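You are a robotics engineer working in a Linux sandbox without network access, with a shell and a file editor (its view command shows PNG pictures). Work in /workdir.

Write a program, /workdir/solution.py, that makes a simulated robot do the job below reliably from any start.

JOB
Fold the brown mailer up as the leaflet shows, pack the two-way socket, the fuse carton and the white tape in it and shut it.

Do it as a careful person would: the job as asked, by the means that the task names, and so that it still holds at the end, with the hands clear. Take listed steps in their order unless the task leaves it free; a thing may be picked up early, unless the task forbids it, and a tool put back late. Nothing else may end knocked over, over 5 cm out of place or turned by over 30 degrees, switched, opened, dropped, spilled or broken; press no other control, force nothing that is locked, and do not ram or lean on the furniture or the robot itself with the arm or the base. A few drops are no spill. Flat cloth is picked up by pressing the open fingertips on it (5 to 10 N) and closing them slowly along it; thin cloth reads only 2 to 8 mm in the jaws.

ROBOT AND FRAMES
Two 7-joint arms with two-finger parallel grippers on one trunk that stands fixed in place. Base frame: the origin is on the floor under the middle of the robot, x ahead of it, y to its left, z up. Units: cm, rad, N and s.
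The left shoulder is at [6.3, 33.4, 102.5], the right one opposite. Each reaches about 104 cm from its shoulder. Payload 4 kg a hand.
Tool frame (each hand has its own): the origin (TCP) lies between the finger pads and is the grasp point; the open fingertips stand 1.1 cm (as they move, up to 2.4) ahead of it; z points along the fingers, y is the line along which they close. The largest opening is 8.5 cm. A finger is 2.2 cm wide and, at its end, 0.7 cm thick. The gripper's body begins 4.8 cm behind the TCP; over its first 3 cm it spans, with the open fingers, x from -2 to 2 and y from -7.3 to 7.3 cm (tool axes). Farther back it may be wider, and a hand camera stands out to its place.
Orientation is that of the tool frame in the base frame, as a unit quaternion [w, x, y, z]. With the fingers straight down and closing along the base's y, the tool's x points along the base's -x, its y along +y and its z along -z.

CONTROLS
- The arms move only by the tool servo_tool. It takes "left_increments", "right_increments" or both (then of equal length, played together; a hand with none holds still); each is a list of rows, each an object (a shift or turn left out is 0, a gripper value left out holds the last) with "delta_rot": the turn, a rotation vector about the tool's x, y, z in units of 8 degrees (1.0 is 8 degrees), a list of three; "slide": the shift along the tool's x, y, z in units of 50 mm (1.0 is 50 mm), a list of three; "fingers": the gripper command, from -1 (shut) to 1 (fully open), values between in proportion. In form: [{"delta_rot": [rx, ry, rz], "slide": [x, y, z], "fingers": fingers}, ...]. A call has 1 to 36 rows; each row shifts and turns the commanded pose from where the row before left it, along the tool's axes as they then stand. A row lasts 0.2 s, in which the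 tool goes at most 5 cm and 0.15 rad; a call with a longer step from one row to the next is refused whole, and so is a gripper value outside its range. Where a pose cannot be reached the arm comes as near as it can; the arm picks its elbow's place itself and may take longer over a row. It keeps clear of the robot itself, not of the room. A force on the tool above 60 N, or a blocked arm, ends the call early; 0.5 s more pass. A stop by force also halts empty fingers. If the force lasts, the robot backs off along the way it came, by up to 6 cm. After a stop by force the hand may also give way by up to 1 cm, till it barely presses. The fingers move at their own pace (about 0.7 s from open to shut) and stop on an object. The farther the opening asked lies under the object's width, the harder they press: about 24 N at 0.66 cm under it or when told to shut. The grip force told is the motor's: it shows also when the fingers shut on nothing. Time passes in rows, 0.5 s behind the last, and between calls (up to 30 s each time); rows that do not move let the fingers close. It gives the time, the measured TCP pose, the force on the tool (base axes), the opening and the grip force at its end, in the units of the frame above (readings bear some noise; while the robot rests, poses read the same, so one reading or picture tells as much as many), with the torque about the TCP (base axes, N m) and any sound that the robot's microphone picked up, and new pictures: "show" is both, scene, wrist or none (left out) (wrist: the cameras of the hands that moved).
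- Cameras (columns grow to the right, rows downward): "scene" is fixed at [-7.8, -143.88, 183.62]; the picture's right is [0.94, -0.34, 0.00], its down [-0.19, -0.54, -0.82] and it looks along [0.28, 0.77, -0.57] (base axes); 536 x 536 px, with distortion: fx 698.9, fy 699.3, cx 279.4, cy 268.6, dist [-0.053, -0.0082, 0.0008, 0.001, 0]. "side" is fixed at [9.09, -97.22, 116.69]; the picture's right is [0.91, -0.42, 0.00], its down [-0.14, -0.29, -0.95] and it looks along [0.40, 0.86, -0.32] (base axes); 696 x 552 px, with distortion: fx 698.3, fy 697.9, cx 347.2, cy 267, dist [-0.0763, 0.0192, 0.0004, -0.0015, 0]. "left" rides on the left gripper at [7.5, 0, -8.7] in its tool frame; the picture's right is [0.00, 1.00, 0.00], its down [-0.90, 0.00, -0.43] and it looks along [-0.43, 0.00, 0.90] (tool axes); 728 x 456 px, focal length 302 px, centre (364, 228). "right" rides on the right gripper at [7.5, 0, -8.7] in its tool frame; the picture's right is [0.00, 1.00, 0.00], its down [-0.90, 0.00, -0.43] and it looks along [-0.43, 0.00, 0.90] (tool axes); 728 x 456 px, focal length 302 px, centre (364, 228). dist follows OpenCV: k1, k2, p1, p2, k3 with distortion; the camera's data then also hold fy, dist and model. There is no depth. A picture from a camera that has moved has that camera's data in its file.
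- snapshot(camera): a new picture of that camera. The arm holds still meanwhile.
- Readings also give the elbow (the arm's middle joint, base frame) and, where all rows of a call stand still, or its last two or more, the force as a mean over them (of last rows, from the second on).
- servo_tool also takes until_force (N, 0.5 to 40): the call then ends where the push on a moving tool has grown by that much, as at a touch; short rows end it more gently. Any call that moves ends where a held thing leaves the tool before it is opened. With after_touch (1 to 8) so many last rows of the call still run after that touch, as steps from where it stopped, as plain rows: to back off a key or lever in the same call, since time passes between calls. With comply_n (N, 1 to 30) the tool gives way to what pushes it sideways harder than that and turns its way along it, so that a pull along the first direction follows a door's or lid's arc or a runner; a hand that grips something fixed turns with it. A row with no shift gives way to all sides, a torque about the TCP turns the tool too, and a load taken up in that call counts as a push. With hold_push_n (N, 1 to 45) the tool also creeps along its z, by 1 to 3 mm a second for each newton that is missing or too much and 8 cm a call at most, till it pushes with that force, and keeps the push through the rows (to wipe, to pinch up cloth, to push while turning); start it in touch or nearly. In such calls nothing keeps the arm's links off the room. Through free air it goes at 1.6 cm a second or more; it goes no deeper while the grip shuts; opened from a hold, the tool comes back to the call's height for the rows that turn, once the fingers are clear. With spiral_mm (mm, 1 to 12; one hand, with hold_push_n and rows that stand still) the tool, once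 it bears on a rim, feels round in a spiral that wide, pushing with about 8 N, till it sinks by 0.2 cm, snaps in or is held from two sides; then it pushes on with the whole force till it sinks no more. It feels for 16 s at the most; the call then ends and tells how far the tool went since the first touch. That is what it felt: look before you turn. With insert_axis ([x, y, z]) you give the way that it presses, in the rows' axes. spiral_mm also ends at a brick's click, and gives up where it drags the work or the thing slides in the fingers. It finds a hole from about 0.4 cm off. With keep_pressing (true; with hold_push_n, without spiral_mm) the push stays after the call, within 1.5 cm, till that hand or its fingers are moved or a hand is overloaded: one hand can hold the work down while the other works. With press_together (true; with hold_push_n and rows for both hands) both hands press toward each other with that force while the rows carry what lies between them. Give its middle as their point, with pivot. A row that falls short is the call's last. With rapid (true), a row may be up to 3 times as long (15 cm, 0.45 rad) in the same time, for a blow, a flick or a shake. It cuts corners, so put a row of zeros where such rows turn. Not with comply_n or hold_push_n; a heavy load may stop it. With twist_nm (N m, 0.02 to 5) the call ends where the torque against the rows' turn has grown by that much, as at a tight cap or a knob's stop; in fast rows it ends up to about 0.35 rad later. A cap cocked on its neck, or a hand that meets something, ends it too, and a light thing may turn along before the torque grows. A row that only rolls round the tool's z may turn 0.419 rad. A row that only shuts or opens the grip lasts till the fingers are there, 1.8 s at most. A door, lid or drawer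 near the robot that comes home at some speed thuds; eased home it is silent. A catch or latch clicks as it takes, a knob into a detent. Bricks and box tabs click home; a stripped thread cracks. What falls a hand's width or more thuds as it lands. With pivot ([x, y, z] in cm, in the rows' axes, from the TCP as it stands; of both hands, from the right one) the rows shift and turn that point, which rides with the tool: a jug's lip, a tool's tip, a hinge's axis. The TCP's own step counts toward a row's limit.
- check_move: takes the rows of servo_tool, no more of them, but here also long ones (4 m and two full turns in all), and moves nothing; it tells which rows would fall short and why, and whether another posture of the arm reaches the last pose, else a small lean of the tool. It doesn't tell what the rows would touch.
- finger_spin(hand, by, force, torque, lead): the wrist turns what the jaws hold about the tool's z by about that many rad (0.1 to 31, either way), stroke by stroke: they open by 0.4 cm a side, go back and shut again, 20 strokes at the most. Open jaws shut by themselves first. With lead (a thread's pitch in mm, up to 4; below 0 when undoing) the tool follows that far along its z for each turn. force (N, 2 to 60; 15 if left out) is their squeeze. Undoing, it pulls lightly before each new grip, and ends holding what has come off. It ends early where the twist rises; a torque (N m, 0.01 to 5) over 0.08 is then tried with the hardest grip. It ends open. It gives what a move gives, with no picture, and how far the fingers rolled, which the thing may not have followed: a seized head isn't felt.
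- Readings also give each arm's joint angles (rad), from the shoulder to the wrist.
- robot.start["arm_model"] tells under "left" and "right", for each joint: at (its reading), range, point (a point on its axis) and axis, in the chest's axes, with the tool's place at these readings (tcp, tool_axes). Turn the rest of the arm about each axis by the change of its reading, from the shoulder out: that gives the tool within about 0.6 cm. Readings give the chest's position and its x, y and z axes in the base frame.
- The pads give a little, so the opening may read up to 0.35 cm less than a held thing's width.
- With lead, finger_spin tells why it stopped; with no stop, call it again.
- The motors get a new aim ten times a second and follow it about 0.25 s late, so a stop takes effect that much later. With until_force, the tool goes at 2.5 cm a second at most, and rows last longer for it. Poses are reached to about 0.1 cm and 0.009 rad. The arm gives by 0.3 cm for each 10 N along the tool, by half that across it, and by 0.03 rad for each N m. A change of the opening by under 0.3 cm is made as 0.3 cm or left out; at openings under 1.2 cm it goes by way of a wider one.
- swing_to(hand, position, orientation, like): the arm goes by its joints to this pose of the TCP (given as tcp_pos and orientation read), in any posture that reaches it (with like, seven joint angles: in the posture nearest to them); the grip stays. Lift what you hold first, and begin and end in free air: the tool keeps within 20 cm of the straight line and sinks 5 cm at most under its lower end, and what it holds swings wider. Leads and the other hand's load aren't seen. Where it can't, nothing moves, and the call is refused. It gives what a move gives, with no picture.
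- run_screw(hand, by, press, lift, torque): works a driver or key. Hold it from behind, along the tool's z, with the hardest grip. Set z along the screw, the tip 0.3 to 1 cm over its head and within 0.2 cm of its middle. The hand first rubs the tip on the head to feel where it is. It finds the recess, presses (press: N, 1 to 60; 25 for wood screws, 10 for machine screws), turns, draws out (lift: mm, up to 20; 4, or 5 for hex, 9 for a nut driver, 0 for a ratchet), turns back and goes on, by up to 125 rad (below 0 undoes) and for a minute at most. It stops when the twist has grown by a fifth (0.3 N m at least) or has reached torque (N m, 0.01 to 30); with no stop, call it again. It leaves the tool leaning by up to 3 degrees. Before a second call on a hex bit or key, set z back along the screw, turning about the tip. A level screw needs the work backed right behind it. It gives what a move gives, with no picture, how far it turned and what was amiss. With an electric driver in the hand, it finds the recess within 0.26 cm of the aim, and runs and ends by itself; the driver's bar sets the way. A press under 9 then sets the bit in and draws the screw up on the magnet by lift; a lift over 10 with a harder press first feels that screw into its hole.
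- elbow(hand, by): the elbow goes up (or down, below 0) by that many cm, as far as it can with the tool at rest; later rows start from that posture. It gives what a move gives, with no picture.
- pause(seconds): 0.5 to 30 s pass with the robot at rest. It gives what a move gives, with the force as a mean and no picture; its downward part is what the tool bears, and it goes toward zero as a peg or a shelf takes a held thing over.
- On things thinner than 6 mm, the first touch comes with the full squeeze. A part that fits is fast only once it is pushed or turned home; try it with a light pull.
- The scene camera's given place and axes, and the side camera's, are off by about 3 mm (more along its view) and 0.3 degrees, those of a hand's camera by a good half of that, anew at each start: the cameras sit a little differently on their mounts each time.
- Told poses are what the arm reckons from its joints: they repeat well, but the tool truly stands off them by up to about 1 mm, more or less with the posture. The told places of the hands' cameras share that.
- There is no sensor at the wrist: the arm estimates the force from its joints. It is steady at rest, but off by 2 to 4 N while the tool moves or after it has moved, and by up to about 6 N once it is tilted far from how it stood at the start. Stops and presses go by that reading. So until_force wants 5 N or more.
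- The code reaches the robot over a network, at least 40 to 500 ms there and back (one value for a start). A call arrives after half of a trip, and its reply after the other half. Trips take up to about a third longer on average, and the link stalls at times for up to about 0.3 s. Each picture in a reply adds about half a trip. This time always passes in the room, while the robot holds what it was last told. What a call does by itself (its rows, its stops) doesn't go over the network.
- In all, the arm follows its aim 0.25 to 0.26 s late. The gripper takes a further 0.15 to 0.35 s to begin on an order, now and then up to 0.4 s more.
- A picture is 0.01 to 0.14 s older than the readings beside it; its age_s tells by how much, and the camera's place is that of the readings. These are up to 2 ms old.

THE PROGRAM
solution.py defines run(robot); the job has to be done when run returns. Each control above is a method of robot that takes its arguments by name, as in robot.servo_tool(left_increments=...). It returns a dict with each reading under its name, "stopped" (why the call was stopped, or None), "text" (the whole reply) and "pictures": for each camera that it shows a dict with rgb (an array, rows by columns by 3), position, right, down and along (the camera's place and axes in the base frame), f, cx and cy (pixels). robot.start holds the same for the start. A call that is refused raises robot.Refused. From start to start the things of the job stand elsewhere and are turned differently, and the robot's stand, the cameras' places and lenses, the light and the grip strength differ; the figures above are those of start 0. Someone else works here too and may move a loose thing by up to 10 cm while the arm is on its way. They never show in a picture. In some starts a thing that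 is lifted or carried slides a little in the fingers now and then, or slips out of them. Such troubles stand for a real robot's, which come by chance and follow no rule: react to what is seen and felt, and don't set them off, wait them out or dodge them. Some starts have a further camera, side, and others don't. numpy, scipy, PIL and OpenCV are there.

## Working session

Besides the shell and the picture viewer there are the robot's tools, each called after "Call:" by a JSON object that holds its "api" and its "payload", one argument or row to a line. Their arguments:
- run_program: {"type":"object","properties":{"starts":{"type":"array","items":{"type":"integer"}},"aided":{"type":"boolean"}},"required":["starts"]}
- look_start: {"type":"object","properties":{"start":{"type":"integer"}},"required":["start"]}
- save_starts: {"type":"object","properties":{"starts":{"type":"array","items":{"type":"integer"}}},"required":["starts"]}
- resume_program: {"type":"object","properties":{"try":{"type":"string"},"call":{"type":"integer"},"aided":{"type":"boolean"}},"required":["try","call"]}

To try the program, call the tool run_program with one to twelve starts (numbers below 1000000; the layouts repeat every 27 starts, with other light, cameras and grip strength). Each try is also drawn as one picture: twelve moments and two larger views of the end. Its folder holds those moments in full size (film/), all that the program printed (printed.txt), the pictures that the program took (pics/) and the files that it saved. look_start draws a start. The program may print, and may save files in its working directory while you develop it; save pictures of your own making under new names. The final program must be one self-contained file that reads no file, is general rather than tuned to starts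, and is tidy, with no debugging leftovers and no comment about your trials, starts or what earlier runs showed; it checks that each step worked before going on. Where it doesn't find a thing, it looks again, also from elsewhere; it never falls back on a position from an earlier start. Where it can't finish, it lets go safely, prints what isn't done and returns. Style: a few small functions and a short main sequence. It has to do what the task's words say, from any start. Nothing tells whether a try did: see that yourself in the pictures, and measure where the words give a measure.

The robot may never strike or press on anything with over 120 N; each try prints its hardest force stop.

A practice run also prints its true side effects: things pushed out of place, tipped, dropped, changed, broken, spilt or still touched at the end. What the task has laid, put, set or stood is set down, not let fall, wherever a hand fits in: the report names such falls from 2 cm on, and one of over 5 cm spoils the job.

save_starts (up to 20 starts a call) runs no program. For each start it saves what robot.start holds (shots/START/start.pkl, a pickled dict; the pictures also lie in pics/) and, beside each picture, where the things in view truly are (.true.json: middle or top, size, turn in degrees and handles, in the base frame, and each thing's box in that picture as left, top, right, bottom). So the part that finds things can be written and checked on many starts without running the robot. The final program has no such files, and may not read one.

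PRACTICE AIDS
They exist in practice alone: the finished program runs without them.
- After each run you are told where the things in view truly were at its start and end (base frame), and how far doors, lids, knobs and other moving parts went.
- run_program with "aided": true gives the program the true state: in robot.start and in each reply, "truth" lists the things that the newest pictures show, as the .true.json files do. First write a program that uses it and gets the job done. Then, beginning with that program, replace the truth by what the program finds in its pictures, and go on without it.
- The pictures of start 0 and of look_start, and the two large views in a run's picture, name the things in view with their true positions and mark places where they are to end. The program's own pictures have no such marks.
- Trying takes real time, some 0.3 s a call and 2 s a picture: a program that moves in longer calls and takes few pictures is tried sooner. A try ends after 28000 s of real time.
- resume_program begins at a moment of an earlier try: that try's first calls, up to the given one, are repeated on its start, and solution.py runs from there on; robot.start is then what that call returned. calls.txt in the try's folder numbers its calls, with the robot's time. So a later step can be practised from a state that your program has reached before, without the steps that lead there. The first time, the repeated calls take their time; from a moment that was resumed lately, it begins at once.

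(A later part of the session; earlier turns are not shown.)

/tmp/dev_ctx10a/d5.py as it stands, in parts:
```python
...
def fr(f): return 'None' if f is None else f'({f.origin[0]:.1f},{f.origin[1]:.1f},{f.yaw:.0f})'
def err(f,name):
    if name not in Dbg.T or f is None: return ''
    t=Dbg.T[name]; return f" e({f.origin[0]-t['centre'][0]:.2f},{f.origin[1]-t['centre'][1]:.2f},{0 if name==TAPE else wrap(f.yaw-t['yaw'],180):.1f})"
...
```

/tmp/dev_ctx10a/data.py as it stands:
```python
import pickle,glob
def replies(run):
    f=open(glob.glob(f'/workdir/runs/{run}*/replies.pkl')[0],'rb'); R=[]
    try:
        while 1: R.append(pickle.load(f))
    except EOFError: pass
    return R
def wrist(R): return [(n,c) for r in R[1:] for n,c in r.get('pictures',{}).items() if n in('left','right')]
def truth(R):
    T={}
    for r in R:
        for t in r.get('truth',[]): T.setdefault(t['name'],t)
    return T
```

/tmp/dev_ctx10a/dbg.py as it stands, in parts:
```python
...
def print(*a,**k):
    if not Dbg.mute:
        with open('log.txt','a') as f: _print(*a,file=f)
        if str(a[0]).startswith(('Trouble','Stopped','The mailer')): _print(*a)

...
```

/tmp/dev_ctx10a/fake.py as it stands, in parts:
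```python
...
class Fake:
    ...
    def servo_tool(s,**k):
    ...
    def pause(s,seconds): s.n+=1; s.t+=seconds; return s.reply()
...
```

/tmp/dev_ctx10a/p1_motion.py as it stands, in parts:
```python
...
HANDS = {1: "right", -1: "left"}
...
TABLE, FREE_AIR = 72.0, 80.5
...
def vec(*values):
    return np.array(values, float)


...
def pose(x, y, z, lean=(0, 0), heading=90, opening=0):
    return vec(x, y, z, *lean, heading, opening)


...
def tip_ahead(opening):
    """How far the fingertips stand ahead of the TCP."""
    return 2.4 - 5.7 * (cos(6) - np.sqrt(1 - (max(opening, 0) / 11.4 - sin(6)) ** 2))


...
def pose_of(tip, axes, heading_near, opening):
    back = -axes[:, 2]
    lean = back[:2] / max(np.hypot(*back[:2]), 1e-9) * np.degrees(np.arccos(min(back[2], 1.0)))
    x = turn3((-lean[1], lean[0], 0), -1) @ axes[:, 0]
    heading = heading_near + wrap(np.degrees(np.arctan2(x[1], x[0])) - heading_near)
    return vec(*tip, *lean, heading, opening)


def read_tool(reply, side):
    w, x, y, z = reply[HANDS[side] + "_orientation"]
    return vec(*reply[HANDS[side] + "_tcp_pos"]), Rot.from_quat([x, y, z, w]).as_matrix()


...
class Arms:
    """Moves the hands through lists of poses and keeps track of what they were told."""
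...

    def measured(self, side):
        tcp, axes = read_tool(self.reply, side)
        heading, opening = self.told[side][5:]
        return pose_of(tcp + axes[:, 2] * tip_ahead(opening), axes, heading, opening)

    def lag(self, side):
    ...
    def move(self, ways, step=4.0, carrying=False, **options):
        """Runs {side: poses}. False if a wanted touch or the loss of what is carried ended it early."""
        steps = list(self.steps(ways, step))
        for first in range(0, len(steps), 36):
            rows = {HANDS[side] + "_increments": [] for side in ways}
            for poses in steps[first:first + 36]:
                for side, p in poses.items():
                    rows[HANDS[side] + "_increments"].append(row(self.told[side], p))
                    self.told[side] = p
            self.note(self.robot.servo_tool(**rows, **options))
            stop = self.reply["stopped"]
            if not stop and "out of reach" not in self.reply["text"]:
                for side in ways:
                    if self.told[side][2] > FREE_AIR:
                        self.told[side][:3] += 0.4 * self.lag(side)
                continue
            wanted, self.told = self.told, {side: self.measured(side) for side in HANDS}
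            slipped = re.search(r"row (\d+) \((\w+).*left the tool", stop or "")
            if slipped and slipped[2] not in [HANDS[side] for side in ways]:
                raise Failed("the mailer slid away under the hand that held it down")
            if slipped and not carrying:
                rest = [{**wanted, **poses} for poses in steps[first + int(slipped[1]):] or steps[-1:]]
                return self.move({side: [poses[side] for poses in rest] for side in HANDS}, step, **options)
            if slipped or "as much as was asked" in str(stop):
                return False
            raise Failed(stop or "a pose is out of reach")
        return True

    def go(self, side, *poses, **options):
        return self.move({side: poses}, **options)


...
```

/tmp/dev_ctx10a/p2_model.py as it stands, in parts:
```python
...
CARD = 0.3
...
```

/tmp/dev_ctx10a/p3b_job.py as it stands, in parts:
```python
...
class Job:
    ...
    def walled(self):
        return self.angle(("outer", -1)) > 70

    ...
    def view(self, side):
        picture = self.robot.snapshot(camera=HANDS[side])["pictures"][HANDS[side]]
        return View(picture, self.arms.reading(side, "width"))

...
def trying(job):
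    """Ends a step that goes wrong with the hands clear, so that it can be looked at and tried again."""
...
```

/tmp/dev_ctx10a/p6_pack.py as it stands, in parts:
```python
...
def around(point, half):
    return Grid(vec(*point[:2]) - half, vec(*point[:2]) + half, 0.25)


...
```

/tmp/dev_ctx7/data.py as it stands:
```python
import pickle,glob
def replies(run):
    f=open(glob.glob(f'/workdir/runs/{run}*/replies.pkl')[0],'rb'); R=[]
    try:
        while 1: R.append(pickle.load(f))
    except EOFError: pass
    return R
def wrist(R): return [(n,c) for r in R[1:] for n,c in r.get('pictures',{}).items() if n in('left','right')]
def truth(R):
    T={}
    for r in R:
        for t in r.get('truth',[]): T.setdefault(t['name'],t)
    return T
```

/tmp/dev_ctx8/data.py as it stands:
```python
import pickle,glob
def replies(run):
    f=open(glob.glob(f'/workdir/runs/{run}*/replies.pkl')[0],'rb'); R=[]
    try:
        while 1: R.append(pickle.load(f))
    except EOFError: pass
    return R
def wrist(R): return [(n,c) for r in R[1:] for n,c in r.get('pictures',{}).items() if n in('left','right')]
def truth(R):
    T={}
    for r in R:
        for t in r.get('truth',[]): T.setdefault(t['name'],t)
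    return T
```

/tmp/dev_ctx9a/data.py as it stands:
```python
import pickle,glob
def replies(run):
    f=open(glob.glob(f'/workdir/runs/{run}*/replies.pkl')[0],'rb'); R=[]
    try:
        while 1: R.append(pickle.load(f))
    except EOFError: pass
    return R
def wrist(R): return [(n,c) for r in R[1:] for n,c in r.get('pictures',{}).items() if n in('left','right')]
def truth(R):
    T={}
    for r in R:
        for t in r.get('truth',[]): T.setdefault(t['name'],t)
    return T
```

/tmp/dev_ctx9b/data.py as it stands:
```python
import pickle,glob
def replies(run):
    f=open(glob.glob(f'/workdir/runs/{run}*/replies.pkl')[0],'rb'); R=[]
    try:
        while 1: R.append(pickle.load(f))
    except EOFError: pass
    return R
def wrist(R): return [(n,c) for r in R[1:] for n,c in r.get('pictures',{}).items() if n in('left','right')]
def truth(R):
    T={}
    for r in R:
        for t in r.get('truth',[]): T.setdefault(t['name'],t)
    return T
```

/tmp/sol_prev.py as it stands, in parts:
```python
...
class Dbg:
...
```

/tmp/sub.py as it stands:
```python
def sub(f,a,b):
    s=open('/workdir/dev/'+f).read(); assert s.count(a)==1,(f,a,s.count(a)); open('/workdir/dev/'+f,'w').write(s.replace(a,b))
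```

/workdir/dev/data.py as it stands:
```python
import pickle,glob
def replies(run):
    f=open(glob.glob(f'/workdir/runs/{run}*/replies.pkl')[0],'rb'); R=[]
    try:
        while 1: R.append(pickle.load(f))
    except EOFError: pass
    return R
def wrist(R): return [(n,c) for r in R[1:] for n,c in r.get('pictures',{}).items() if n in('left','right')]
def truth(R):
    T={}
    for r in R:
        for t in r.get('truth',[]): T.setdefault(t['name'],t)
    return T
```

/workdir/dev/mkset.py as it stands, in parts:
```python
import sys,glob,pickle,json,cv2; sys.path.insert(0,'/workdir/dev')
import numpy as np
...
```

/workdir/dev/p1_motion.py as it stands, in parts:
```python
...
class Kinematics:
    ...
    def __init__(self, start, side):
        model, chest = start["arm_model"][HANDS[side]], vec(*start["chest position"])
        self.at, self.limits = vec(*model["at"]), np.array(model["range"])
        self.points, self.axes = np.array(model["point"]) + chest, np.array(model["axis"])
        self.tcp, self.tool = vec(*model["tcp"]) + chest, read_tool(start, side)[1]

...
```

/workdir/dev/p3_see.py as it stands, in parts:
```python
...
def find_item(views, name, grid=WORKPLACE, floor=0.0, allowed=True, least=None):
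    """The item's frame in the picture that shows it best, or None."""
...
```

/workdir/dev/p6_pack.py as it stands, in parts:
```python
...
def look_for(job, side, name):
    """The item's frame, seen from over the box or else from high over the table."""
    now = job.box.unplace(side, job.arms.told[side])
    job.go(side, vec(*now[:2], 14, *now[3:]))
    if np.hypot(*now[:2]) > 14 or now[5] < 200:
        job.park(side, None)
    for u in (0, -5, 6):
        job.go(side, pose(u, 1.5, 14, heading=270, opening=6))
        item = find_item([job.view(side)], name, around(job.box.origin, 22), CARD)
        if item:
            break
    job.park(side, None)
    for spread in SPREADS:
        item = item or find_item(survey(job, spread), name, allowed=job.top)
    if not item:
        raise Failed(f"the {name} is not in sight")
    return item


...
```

View /tmp/o.png

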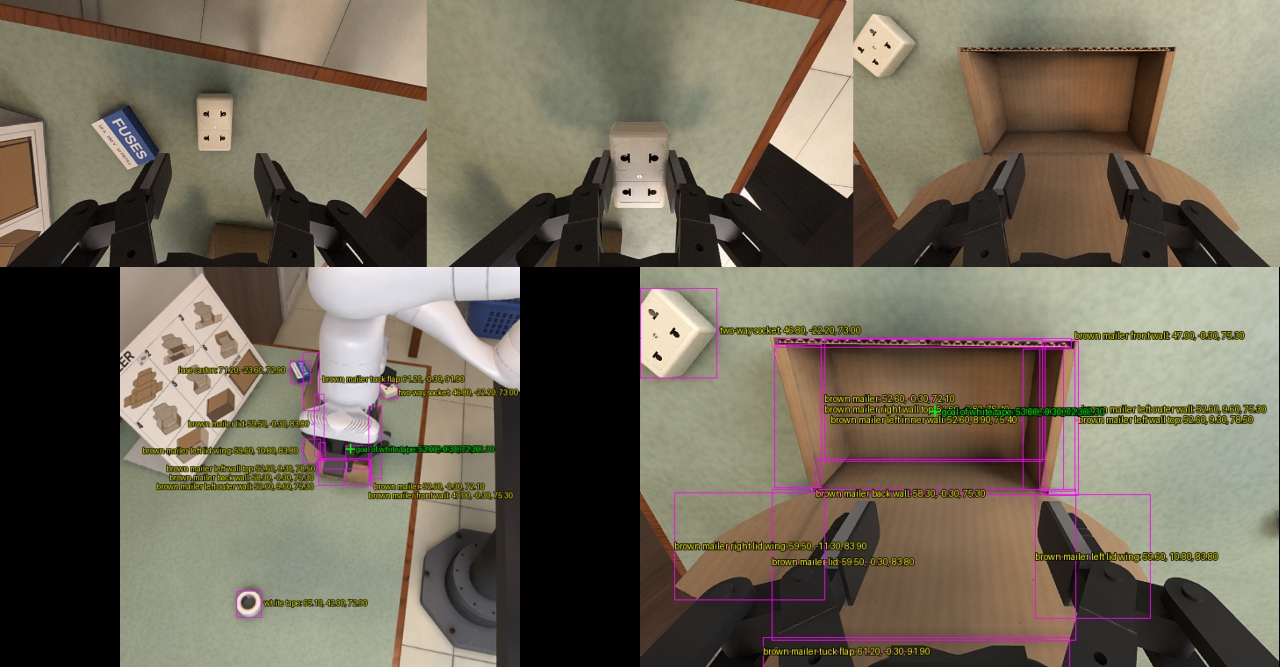

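```bash
cd /workdir; cat > solution.py <<'E'
def run(robot):
    for k in ("right_tcp_pos","left_tcp_pos","right_joint angles","right_elbow","left_elbow"): print(k, robot.start.get(k))
    for y in (-1, 1):
        print(y, robot.check_move(right_increments=[{"slide":[0,y*0.5,0]}]*3)["text"][:500])
    r=robot.servo_tool(right_increments=[{"slide":[0,0.5,0]}]*2); print(r["text"][:600])
E
```

```text
(no output)
```

Call:
{"api": "resume_program", "payload": {
  "try": "070_start113",
  "call": 335
}}

```text
start 113: the program ran to its end; ended at 918 s after 3 calls; force stops 0; side effects: none; picture: runs/071_start113/film.png
truly, at the start (base frame, cm): brown mailer middle [55.4, 5.7, 72.2], turned -87.0 degrees; two-way socket middle [54.5, -24.9, 73.0], turned -81.0 degrees; brown mailer inside top [55.8, 5.7, 72.3], turned -87.0 degrees; fuse carton middle [73.1, -14.2, 72.9], turned 124.0 degrees; white tape middle [65.1, 42.0, 72.9], turned 17.0 degrees; brown mailer right inner wall middle [56.4, -14.2, 72.2], turned to -0.0 degrees (shut 90.0, open 0.0); brown mailer right wall top middle [56.2, -10.8, 72.2], turned to -0.0 degrees (shut 90.0, open 0.0); brown mailer right outer wall middle [56.0, -7.3, 72.2], turned to 0.0 degrees (shut 90.0, open 0.0); brown mailer right front ear middle [47.3, -6.7, 72.2], turned to -0.0 degrees (shut 90.0, open 0.0); brown mailer left wall top middle [54.5, 22.2, 72.2], turned to -0.0 degrees (shut 90.0, open 0.0); brown mailer left outer wall middle [54.7, 18.7, 72.2], turned to 0.0 degrees (shut 90.0, open 0.0); brown mailer left front ear middle [46.1, 17.2, 72.2], turned to -0.0 degrees (shut 90.0, open 0.0); brown mailer left inner wall middle [54.3, 25.6, 72.2], turned to -0.0 degrees (shut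 90.0, open 0.0); brown mailer left back ear middle [63.4, 18.1, 72.2], turned to -0.0 degrees (shut 90.0, open 0.0); brown mailer right back ear middle [64.6, -5.8, 72.2], turned to -0.0 degrees (shut 90.0, open 0.0); brown mailer front wall middle [46.6, 5.2, 72.2], turned to -0.0 degrees (shut 90.0, open 0.0)
truly, at the end (base frame, cm): brown mailer middle [52.6, -0.3, 72.1], turned -90.0 degrees; two-way socket middle [46.8, -22.2, 73.0], turned -52.0 degrees; brown mailer inside top [53.0, -0.3, 72.3], turned -90.0 degrees; fuse carton middle [71.2, -23.6, 72.9], turned 124.0 degrees; white tape middle [65.1, 42.0, 72.9], turned 17.0 degrees; brown mailer lid middle [59.5, -0.3, 83.8], turned to -11.4 degrees (shut 90.0, open 0.0); brown mailer tuck flap middle [61.2, -0.3, 91.9], turned to 0.1 degrees (shut 90.0, open 0.0); brown mailer left lid wing middle [59.6, 10.8, 83.8], turned to -2.9 degrees (shut 90.0, open 0.0); brown mailer left wall top middle [52.6, 9.3, 78.5], turned to 89.4 degrees (shut 90.0, open 0.0); brown mailer back wall middle [58.3, -0.3, 75.3], turned to 89.4 degrees (shut 90.0, open 0.0); brown mailer left inner wall middle [52.6, 8.9, 75.4], turned to 89.9 degrees (shut 90.0, open 0.0); brown mailer right lid wing middle [59.5, -11.3, 83.9], turned to 0.1 degrees (shut 90.0, open 0.0); brown mailer front wall middle [47.0, -0.3, 75.3], turned to 90.5 degrees (shut 90.0, open 0.0); brown mailer left back ear middle [55.8, 9.2, 75.2], turned to 89.5 degrees (shut 90.0, open 0.0); brown mailer left outer wall middle [52.6, 9.6, 75.3], turned to 89.6 degrees (shut 90.0, open 0.0); brown mailer right wall top middle [52.6, -9.8, 78.4], turned to 92.7 degrees (shut 90.0, open 0.0)
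truly, parts that move: brown mailer right inner wall turns from 90 (shut) to 0 (open) degrees: -0 at the start, -0 to 139.1 on the way, 86.6 at the end; brown mailer right wall top turns from 90 (shut) to 0 (open) degrees: -0 at the start, -0.6 to 94 on the way, 92.7 at the end; brown mailer right outer wall turns from 90 (shut) to 0 (open) degrees: 0 at the start, -0.1 to 90.5 on the way, 89.6 at the end; brown mailer right front ear turns from 90 (shut) to 0 (open) degrees: -0 at the start, -48.9 to 148.6 on the way, 89.5 at the end; brown mailer left wall top turns from 90 (shut) to 0 (open) degrees: -0 at the start, -0 to 92 on the way, 89.4 at the end; brown mailer left outer wall turns from 90 (shut) to 0 (open) degrees: 0 at the start, 0 to 90.5 on the way, 89.6 at the end; brown mailer left front ear turns from 90 (shut) to 0 (open) degrees: -0 at the start, -48.9 to 146.9 on the way, 89.5 at the end; brown mailer left inner wall turns from 90 (shut) to 0 (open) degrees: -0 at the start, -0 to 138.9 on the way, 89.9 at the end
right_tcp_pos [54.47, -0.3, 87.9]
left_tcp_pos [50.01, 26.61, 94.43]
right_joint angles [1.143, 1.168, 1.461, 1.237, -1.15, 1.604, -3.065]
right_elbow [23.1, 2.0, 118.41]
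left_elbow [22.81, 30.21, 140.9]
-1 every row is in reach
1 right hand would fall short: row 1, 2, 3 (row 1: joint 7 at its end (1 is at the shoulder); short by 0.3 cm and 0.0 rad; another posture of the arm reaches the last pose)
t: 917.5
left_tcp_pos: [50.01, 26.61, 94.41]
left_orientation: [0.001, 0.708, 0.707, 0.001]
left_force: [1.1, 0.5, -0.4]
left_torque: [0.1, 0.25, -0.17]
left_width: 0.0
left_grip_force: 19.0
left_joint angles: [0.194, 0.415, 0.073, 1.674, -0.033, 1.051, -1.679]
left_elbow: [22.81, 30.21, 140.9]
right_tcp_pos: [54.41, 1.86, 87.92]
right_orientation: [0.0, 0.001, 1.0, -0.001]
right_force: [0.9, -0.7, -0.2]
right_torque: [0.11, 0.36, 0.0]
right_width: 5.97
right_grip_force: 0.0
right_joint angles: [1.136, 1.414, 1.895, 1.185, -1.543, 1.929, -3.063]
right_elbow: [24.79, 4.21, 108.42]
right hand ou
```

```bash
cd /workdir; dev/final; cmp solution.py /tmp/solution_070.py
```

```text
(no output)
```

```bash
cd /workdir; grep -n "elbow" dev/p*.py | cut -c1-160; cat > /tmp/b.py <<'E'
import sys,glob; sys.path.insert(0,'/workdir/dev')
import numpy as np
from data import *
np.set_printoptions(precision=2,suppress=True,linewidth=200)
for f in sorted(glob.glob('/workdir/runs/06[23]*/replies.pkl')):
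    run=f.split('/')[-2]; R=replies(run); o=[]
    if run.endswith('36'): print(R[0]['arm_model']['right']['range'])
    for h in('right','left'):
        rows=[(abs(r[h+'_joint angles'][6]),i,r[h+'_elbow'],r[h+'_tcp_pos']) for i,r in enumerate(R) if h+'_joint angles' in r and i>10]
        m=[x for x in rows if x[0]>2.9]
        o.append(f"{h[0]} n>2.9:{len(m)} "+' '.join(f"#{i}:{q:.2f}/ez{e[2]:.0f}/y{t[1]:.0f}z{t[2]:.0f}" for q,i,e,t in sorted(m)[::-1][:3])+f" minelbow {min(x[2][2] for x in rows):.0f}")
    print(run,len(R),*o,sep=' | ')
E
python3 /tmp/b.py
```

```text
dev/p1_motion.py:122:        """Joint angles with the elbow up for a pose, or None if it is out of reach."""
dev/p1_motion.py:174:        """Goes by the joints to a pose in free air, in a posture with the elbow up."""
dev/p1_motion.py:185:        """Brings the elbows, which wander in the course of the work, back up and apart."""
062_start12 | 487 | r n>2.9:0  minelbow 99 | l n>2.9:0  minelbow 99
062_start15 | 502 | r n>2.9:0  minelbow 99 | l n>2.9:0  minelbow 99
062_start17 | 534 | r n>2.9:0  minelbow 99 | l n>2.9:0  minelbow 99
062_start18 | 500 | r n>2.9:0  minelbow 97 | l n>2.9:0  minelbow 96
062_start20 | 500 | r n>2.9:0  minelbow 99 | l n>2.9:0  minelbow 97
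[[-3.05433, 3.05433], [-2.19911, 2.19911], [-3.05433, 3.05433], [0.03491, 2.53073], [-3.05433, 3.05433], [-2.04204, 2.04204], [-3.05433, 3.05433]]
062_start36 | 503 | r n>2.9:0  minelbow 100 | l n>2.9:0  minelbow 98
063_start22 | 487 | r n>2.9:0  minelbow 99 | l n>2.9:0  minelbow 99
063_start23 | 509 | r n>2.9:0  minelbow 99 | l n>2.9:0  minelbow 98
063_start24 | 603 | r n>2.9:0  minelbow 99 | l n>2.9:0  minelbow 99
063_start25 | 487 | r n>2.9:0  minelbow 100 | l n>2.9:0  minelbow 96
063_start26 | 485 | r n>2.9:0  minelbow 99 | l n>2.9:0  minelbow 97
063_start31 | 466 | r n>2.9:0  minelbow 99 | l n>2.9:0  minelbow 99
063_start40 | 508 | r n>2.9:0  minelbow 99 | l n>2.9:0  minelbow 99
```

```bash
cd /workdir; dev/all; head -c 300 solution.py; cat dev/d5.py | head -30
```

```text
import re
from contextlib import contextmanager, suppress

import cv2
import numpy as np
from scipy.spatial.transform import Rotation as Rot

HANDS = {1: "right", -1: "left"}
FINGERS_DOWN = np.diag([1.0, -1.0, -1.0])
TABLE, FREE_AIR = 72.0, 80.5


class Failed(Exception):
    """A step that could no
# ---- dev tracing
def trace(name,fmt):
    f=globals()[name]
    def g(*a,**k):
        try: r=f(*a,**k)
        except Failed as e: print(f'#{Dbg.n}',name,'FAILED',e); raise
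        try: print(f'#{Dbg.n}',name,fmt(r,*a,**k))
        except Exception as e: print(name,'fmt',e)
        return r
    globals()[name]=g
def fr(f): return 'None' if f is None else f'({f.origin[0]:.1f},{f.origin[1]:.1f},{f.yaw:.0f})'
def err(f,name):
    if name not in Dbg.T or f is None: return ''
    t=Dbg.T[name]; return f" e({f.origin[0]-t['centre'][0]:.2f},{f.origin[1]-t['centre'][1]:.2f},{0 if name==TAPE else wrap(f.yaw-t['yaw'],180):.1f})"
trace('read_scene',lambda s,job:fr(s.blank)+err(s.blank,'brown mailer')+f' edge {s.near_edge:.0f} '+' '.join(n[:4]+fr(i) for n,i in s.items.items()))
trace('pick',lambda r,job,side,name,*a,**k:f'{HANDS[side]} {name} {r} w={float(job.arms.reading(side,"width")):.2f}')
trace('find_spot',lambda r,*a:f'{r[0]} {r[1].round()}')
trace('slide_blank',lambda r,job,way:fr(way[0])+fr(way[-1])+fr(job.box))
trace('look_for',lambda r,job,side,name:f'{name} {job.box.local(r.origin)[:2]} {r.yaw:.0f}'+err(r,name))
trace('put_in',lambda r,*a:f'{r}')
def short(n): return n if isinstance(n,str) else 'rl'[n[1]<0]+''.join(w[0] for w in n[0].split())
def report(job,frame,seen,wanted,c,good):
    print(f'#{Dbg.n} LOOK','ok' if good else 'BAD',*[f'{short(n)}:{seen[n]:.0f}' for n in {'lid':0,**wanted}],f'{c:.2f} fit',err(frame,'brown mailer') or fr(frame),'box',err(job.box,'brown mailer') or fr(job.box),state())
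    Dbg.box=job.box; Dbg.angles.update(wanted)
def begin(job):
    Dbg.quiet=True; Dbg.job=job
    if Dbg.dry: go_dry()
def go_dry():
    global find_item,fit_mailer,cover,offset_in_hand,lies_well
```

Call:
{"api": "run_program", "payload": {
  "starts": [113],
  "aided": true
}}

```text
start 113: the program ran to its end; ended at 1473 s after 531 calls; force stops 0; side effects: none; picture: runs/072_start113/film.png
truly, at the start (base frame, cm): brown mailer middle [55.4, 5.7, 72.2], turned -87.0 degrees; two-way socket middle [54.5, -24.9, 73.0], turned -81.0 degrees; brown mailer inside top [55.8, 5.7, 72.3], turned -87.0 degrees; fuse carton middle [73.1, -14.2, 72.9], turned 124.0 degrees; white tape middle [65.1, 42.0, 72.9], turned 17.0 degrees; brown mailer right inner wall middle [56.4, -14.2, 72.2], turned to -0.0 degrees (shut 90.0, open 0.0); brown mailer right wall top middle [56.2, -10.8, 72.2], turned to -0.0 degrees (shut 90.0, open 0.0); brown mailer right outer wall middle [56.0, -7.3, 72.2], turned to 0.0 degrees (shut 90.0, open 0.0); brown mailer right front ear middle [47.3, -6.7, 72.2], turned to -0.0 degrees (shut 90.0, open 0.0); brown mailer left wall top middle [54.5, 22.2, 72.2], turned to -0.0 degrees (shut 90.0, open 0.0); brown mailer left outer wall middle [54.7, 18.7, 72.2], turned to 0.0 degrees (shut 90.0, open 0.0); brown mailer left front ear middle [46.1, 17.2, 72.2], turned to -0.0 degrees (shut 90.0, open 0.0); brown mailer left inner wall middle [54.3, 25.6, 72.2], turned to -0.0 degrees (shut 90.0, open 0.0); brown mailer left back ear middle [63.4, 18.1, 72.2], turned to -0.0 degrees (shut 90.0, open 0.0); brown mailer right back ear middle [64.6, -5.8, 72.2], turned to -0.0 degrees (shut 90.0, open 0.0); brown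 mailer front wall middle [46.6, 5.2, 72.2], turned to -0.0 degrees (shut 90.0, open 0.0)
truly, at the end (base frame, cm): brown mailer middle [53.0, -0.4, 72.1], turned -90.0 degrees; two-way socket middle [53.9, -6.3, 73.3], turned -180.0 degrees; brown mailer inside top [53.4, -0.4, 72.3], turned -90.0 degrees; fuse carton middle [53.8, 5.3, 73.2], turned 2.0 degrees; white tape middle [53.7, -0.5, 73.2], turned -172.0 degrees
truly, parts that move: brown mailer right inner wall turns from 90 (shut) to 0 (open) degrees: -0 at the start, -0 to 139.3 on the way, 87.5 at the end; brown mailer right wall top turns from 90 (shut) to 0 (open) degrees: -0 at the start, -0.7 to 94 on the way, 91.8 at the end; brown mailer right outer wall turns from 90 (shut) to 0 (open) degrees: 0 at the start, 0 to 90.5 on the way, 89.6 at the end; brown mailer right front ear turns from 90 (shut) to 0 (open) degrees: -0 at the start, -49.9 to 148.4 on the way, 89.5 at the end; brown mailer left wall top turns from 90 (shut) to 0 (open) degrees: -0 at the start, -0 to 93.9 on the way, 90.5 at the end; brown mailer left outer wall turns from 90 (shut) to 0 (open) degrees: 0 at the start, 0 to 90.5 on the way, 89.6 at the end; brown mailer left front ear turns from 90 (shut) to 0 (open) degrees: -0 at the start, -49.9 to 147.5 on the way, 89.5 at the end; brown mailer left inner wall turns from 90 (shut) to 0 (open) degrees: -0 at the start, -0 to 140.1 on the way, 88.8 at the end
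The mailer is folded, packed and shut.
```

```bash
cd /workdir; dev/final; cat > dev/elb.py <<'E'
import sys; sys.path.insert(0,'/workdir/dev')
import numpy as np
from data import *
from scipy.spatial.transform import Rotation as Rot
np.set_printoptions(precision=1,suppress=True,linewidth=200)
R=replies(sys.argv[1]); h=sys.argv[4]
for i in range(int(sys.argv[2]),min(int(sys.argv[3]),len(R))):
    r=R[i]
    if h+'_elbow' not in r or r.get('pictures'): continue
    w,x,y,z=r[h+'_orientation']; a=Rot.from_quat([x,y,z,w]).as_matrix()[:,0]
    print(i,np.array(r[h+'_tcp_pos']),round(np.degrees(np.arctan2(a[1],a[0]))),'e',np.array(r[h+'_elbow']).round(),'q3 %.1f q7 %.2f'%(r[h+'_joint angles'][2],r[h+'_joint angles'][6]),(r.get('stopped') or '')[:50])
E
python3 dev/elb.py 072 319 345 right
```

```text
319 [ 58.  -18.7 104. ] -90 e [ 28. -36. 138.] q3 -0.1 q7 -1.38 
320 [ 58.  -18.7 104. ] -90 e [ 28. -36. 138.] q3 -0.1 q7 -1.38 
321 [ 50.  -27.4  94.4] -90 e [ 23. -30. 141.] q3 0.1 q7 -1.64 
322 [ 50.  -27.3  85.8] 60 e [ 29. -39. 137.] q3 -0.5 q7 0.55 
323 [ 62.  -27.2  89.8] -80 e [ 34. -29. 134.] q3 0.1 q7 -1.45 
324 [ 61.9 -27.2  82.9] -80 e [ 36. -30. 132.] q3 0.1 q7 -1.46 
326 [ 61.8 -27.5  77.4] -80 e [ 38. -29. 129.] q3 0.1 q7 -1.45 
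327 [ 61.8 -27.5  74.5] -80 e [ 40. -29. 128.] q3 0.1 q7 -1.44 
328 [ 61.8 -27.4  75. ] -80 e [ 39. -29. 128.] q3 0.1 q7 -1.44 
329 [ 61.8 -27.4  77.8] -80 e [ 38. -29. 129.] q3 0.1 q7 -1.44 
330 [ 47.  -22.3  77.7] -80 e [ 31. -26. 135.] q3 0.1 q7 -1.57 
332 [41.5 -3.1 77.8] 180 e [ 41. -30. 125.] q3 -1.0 q7 1.58 
333 [53.4 -3.2 77.7] 180 e [ 44. -31. 121.] q3 -1.0 q7 1.91 
334 [53.3 -3.2 75.3] 180 e [ 45. -30. 119.] q3 -1.0 q7 1.89 
335 [53.3 -3.2 75.2] 180 e [ 45. -30. 119.] q3 -1.0 q7 1.89 
336 [53.4 -3.2 79.2] 180 e [ 44. -31. 121.] q3 -1.0 q7 1.92 
337 [53.4  0.7 75.5] 180 e [ 45. -27. 118.] q3 -1.0 q7 1.88 
338 [53.3 -1.9 75.4] 180 e [ 44. -29. 119.] q3 -1.0 q7 1.89 
339 [53.4 -1.9 88.5] 180 e [ 41. -30. 125.] q3 -1.1 q7 1.98 
340 [54.5 -0.4 87.9] 180 e [ 42. -29. 124.] q3 -1.1 q7 2.00 
342 [ 50.  -27.4  86.4] 150 e [ 32. -49. 131.] q3 -1.1 q7 1.75 
343 [ 50.  -27.4  86.4] 150 e [ 32. -49. 131.] q3 -1.1 q7 1.76 
344 [ 50.  -27.4  86.4] 150 e [ 32. -49. 131.] q3 -1.1 q7 1.76 
```

```bash
cd /workdir; python3 - <<'E'
exec(open('/tmp/sub.py').read())
sub('p1_motion.py','''    def measured(self, side):
        tcp, axes = read_tool(self.reply, side)
        heading, opening = self.told[side][5:]
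        return pose_of(tcp + axes[:, 2] * tip_ahead(opening), axes, heading, opening)
''','''    def measured(self, side, turn=0):
        """A hand's pose, its heading within half a turn of the told one plus the given turn."""
        tcp, axes = read_tool(self.reply, side)
        heading, opening = self.told[side][5:]
        return pose_of(tcp + axes[:, 2] * tip_ahead(opening), axes, heading + turn, opening)
''')
sub('p1_motion.py','''            rows = {HANDS[side] + "_increments": [] for side in ways}
''','''            rows, before = {HANDS[side] + "_increments": [] for side in ways}, dict(self.told)
''')
sub('p1_motion.py','''            wanted, self.told = self.told, {side: self.measured(side) for side in HANDS}
''','''            wanted = self.told
            self.told = {side: self.measured(side, (before[side][5] - wanted[side][5]) / 2) for side in HANDS}
''')
sub('p6_pack.py','''    for u in (0, -5, 6):
        job.go(side, pose(u, 1.5, 14, heading=270, opening=6))
        item = find_item([job.view(side)], name, around(job.box.origin, 22), CARD)
        if item:
            break
''','''    item = None
    with trying(job):
        for u in (0, -5, 6):
            if not item:
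                job.go(side, pose(u, 1.5, 14, heading=270, opening=6))
                item = find_item([job.view(side)], name, around(job.box.origin, 22), CARD)
''')
sub('d5.py',"""lambda s,job:fr(s.blank)+err(s.blank,'brown mailer')+f' edge {s.near_edge:.0f} '+' '.join(n[:4]+fr(i) for n,i in s.items.items()))""","""lambda r,job:fr(r[0].blank)+err(r[0].blank,'brown mailer')+f' edge {r[0].near_edge:.0f} '+' '.join(n[:4]+fr(i) for n,i in r[0].items.items()))""")
E
grep -n "measured(" dev/p*.py | cut -c1-140; cat dev/t14.py; cat dev/mk; cat dev/lg; python3 - <<'E'
import sys; sys.path.insert(0,'/workdir/dev')
from data import *
for run in('062_start17','063_start24'):
    for i,r in enumerate(replies(run)):
        if 'left the tool' in str(r.get('stopped')): print(run,i,r['stopped'])
E
```

```text
dev/p1_motion.py:150:            self.told[side] = self.measured(side)
dev/p1_motion.py:159:    def measured(self, side, turn=0):
dev/p1_motion.py:167:        return (self.measured(side) - self.told[side])[:3]
dev/p1_motion.py:235:            self.told = {side: self.measured(side, (before[side][5] - wanted[side][5]) / 2) for side in HANDS}
dev/p4_fold.py:36:    farther, holder = job.arms.lag(side) @ outward - overlap, job.arms.measured(-side)
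dev/p4_fold.py:41:    print('prise', f'{farther:.2f} {(job.arms.measured(-side) - holder)[:3] @ outward:.2f}')  #dev
dev/p4_fold.py:44:        job.shift_box((min(farther, 0) + (job.arms.measured(-side) - holder)[:3] @ outward) * outward)
dev/p6_pack.py:18:    print('in hand', name, f'{offset:.2f}', Dbg.T and (vec(*Dbg.T[name]['centre']) - job.arms.measured(side)[:3]) @ axes_o

DROPS={SOCKET:(-2.0,0),CARTON:(0.3,0),TAPE:(-2.5,0)}
_put=put_in
def put_in(job,side,name):
    if name in DROPS:
        v,lower=DROPS.pop(name)
        carry_to_stage(job,side,False)
        u=2.8*side*SLOTS[name]; low,high=CARRY+GRIP_Z[name],OVER_WALL+GRIP_Z[name]
        job.go(side,pose(*STAGE,low,heading=240),pose(15,FRONT_V,low,heading=255),pose(u,FRONT_V,low,heading=270),pose(u,FRONT_V,high,heading=270),pose(u,v,high-lower,heading=270),step=2)
        p=job.arms.told[side]
        job.arms.go(side,*[shifted(p,opening=6)]*3); job.arms.go(side,*[shifted(p,opening=0)]*3)
        print('DROPPED',name)
        return False
    return _put(job,side,name)
def where(job):
    snap(job.arms,'scene')
    for n in SIZES:
        t=Dbg.T[n]; print(n,job.box.local(t['centre']),t['yaw'],t.get('tilt'))
def end(job):
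    where(job); raise SystemExit
STEPS.insert([s[0] for s in STEPS].index('fold the tuck flap'),('end',end))
_put2=put_in
MODE={SOCKET:'high',CARTON:'out',TAPE:'mid'}
def put_in(job,side,name):
    if name not in DROPS and name in MODE:
        m=MODE.pop(name); p=job.arms.told[side]
        if m=='out':
            carry_to_stage(job,side,True); set_down(job,side,shifted(job.arms.told[side],dz=-CARRY),1.6); return False
        job.arms.go(side,shifted(p,dz=8 if m=='high' else 2.5),step=2); job.wait(1); job.arms.go(side,p,step=2)
    return _put2(job,side,name)
#!/bin/bash
# usage: [R="'017_start1',12"] mk files...
cd /workdir/dev; cat "$@" > ../solution.py
cat >> ../solution.py <<F

RESUME=(${R})
_run=run
def run(robot):
    robot=Replay(robot); note(robot.start)
    try: _run(robot)
    except SystemExit: pass
F
python3 -m py_compile ../solution.py
#!/bin/bash
# lg RUN : condensed log
for d in /workdir/runs/$1*; do echo "== $(basename $d)"; grep -vE "^prise|^pressed|heard: click, click$|read_scene|find_spot|put_in True" $d/log.txt | sed -E 's/ M\(.*//; s/two-way //; s/fuse //; s/white //; s/the commanded pose.*//' | awk -v all="$2" '/LOOK ok/ && all=="" {next} {print}' | cut -c1-170; done
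062_start17 353 stopped in row 5 (right hand): the held thing left the tool; the commanded pose is now the measured one
062_start17 378 stopped in row 36 (right hand): the held thing left the tool; the commanded pose is now the measured one
062_start17 514 stopped in row 17 (left hand): the held thing left the tool; the commanded pose is now the measured one
063_start24 444 stopped in row 8 (right hand): the held thing left the tool; the commanded pose is now the measured one
```

```bash
cd /workdir; cat > dev/slip.py <<'E'

# ---- dev: test drops at random moments of carrying
_mv=Arms.move
class Inj: rng=None; count={}; name=None; on=False
_pk=pick
def pick(job,side,name,also):
    Inj.name=(name,job.walled()); return _pk(job,side,name,also)
class Slipper:
    def __init__(s,arms): s.a=arms; s.r=arms.robot
    def __getattr__(s,n): return getattr(s.r,n)
    def servo_tool(s,**k):
        key=[x for x in k if x.endswith('_increments')][0]; rows=k[key]; h=key.split('_')[0]
        if Inj.count.get(Inj.name,0)>=(2 if Inj.name[1] else 1) or 'until_force' in k or Inj.rng.random()>min(0.7,len(rows)/40): return s.r.servo_tool(**k)
        tcp,axes=read_tool(s.a.reply,1 if h=='right' else -1); ok=[]
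        for i,r in enumerate(rows):
            tcp=tcp+axes@vec(*r['slide'])*5; axes=axes@Rot.from_rotvec(vec(*r['delta_rot'])*8,degrees=True).as_matrix()
            if tcp[2]<TABLE+HIGH: ok.append(i+1)
        if not ok: return s.r.servo_tool(**k)
        n=int(Inj.rng.choice(ok)); Inj.count[Inj.name]=Inj.count.get(Inj.name,0)+1
        s.r.servo_tool(**{key:rows[:n]}); s.r.servo_tool(**{key:[{'fingers':0.45}]*4})
        r=dict(s.r.servo_tool(**{key:[{'fingers':-1}]*4}) if s.a.told[1 if h=='right' else -1][2]>0 and read_tool(s.r.pause(seconds=0.5),1 if h=='right' else -1)[0][2]>TABLE+5.2 else s.r.pause(seconds=0.5))
        print(f'#{Dbg.n} TEST DROP',Inj.name,n,'of',len(rows),r[h+'_tcp_pos'])
        r['stopped']=f'stopped in row {n} ({h} hand): the held thing left the tool'
        return r
HIGH=7.5
def move(self,ways,step=4.0,**k):
    if Inj.rng is None: Inj.rng=np.random.default_rng(int(self.robot.start['pictures']['left']['rgb'].sum())+SEED)
    if not k.get('carrying'): return _mv(self,ways,step,**k)
    real=self.robot; self.robot=Slipper(self)
    try: return _mv(self,ways,step,**k)
    finally: self.robot=real
Arms.move=move
SEED=0
E
dev/all slip.py
```

```text
(no output)
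```

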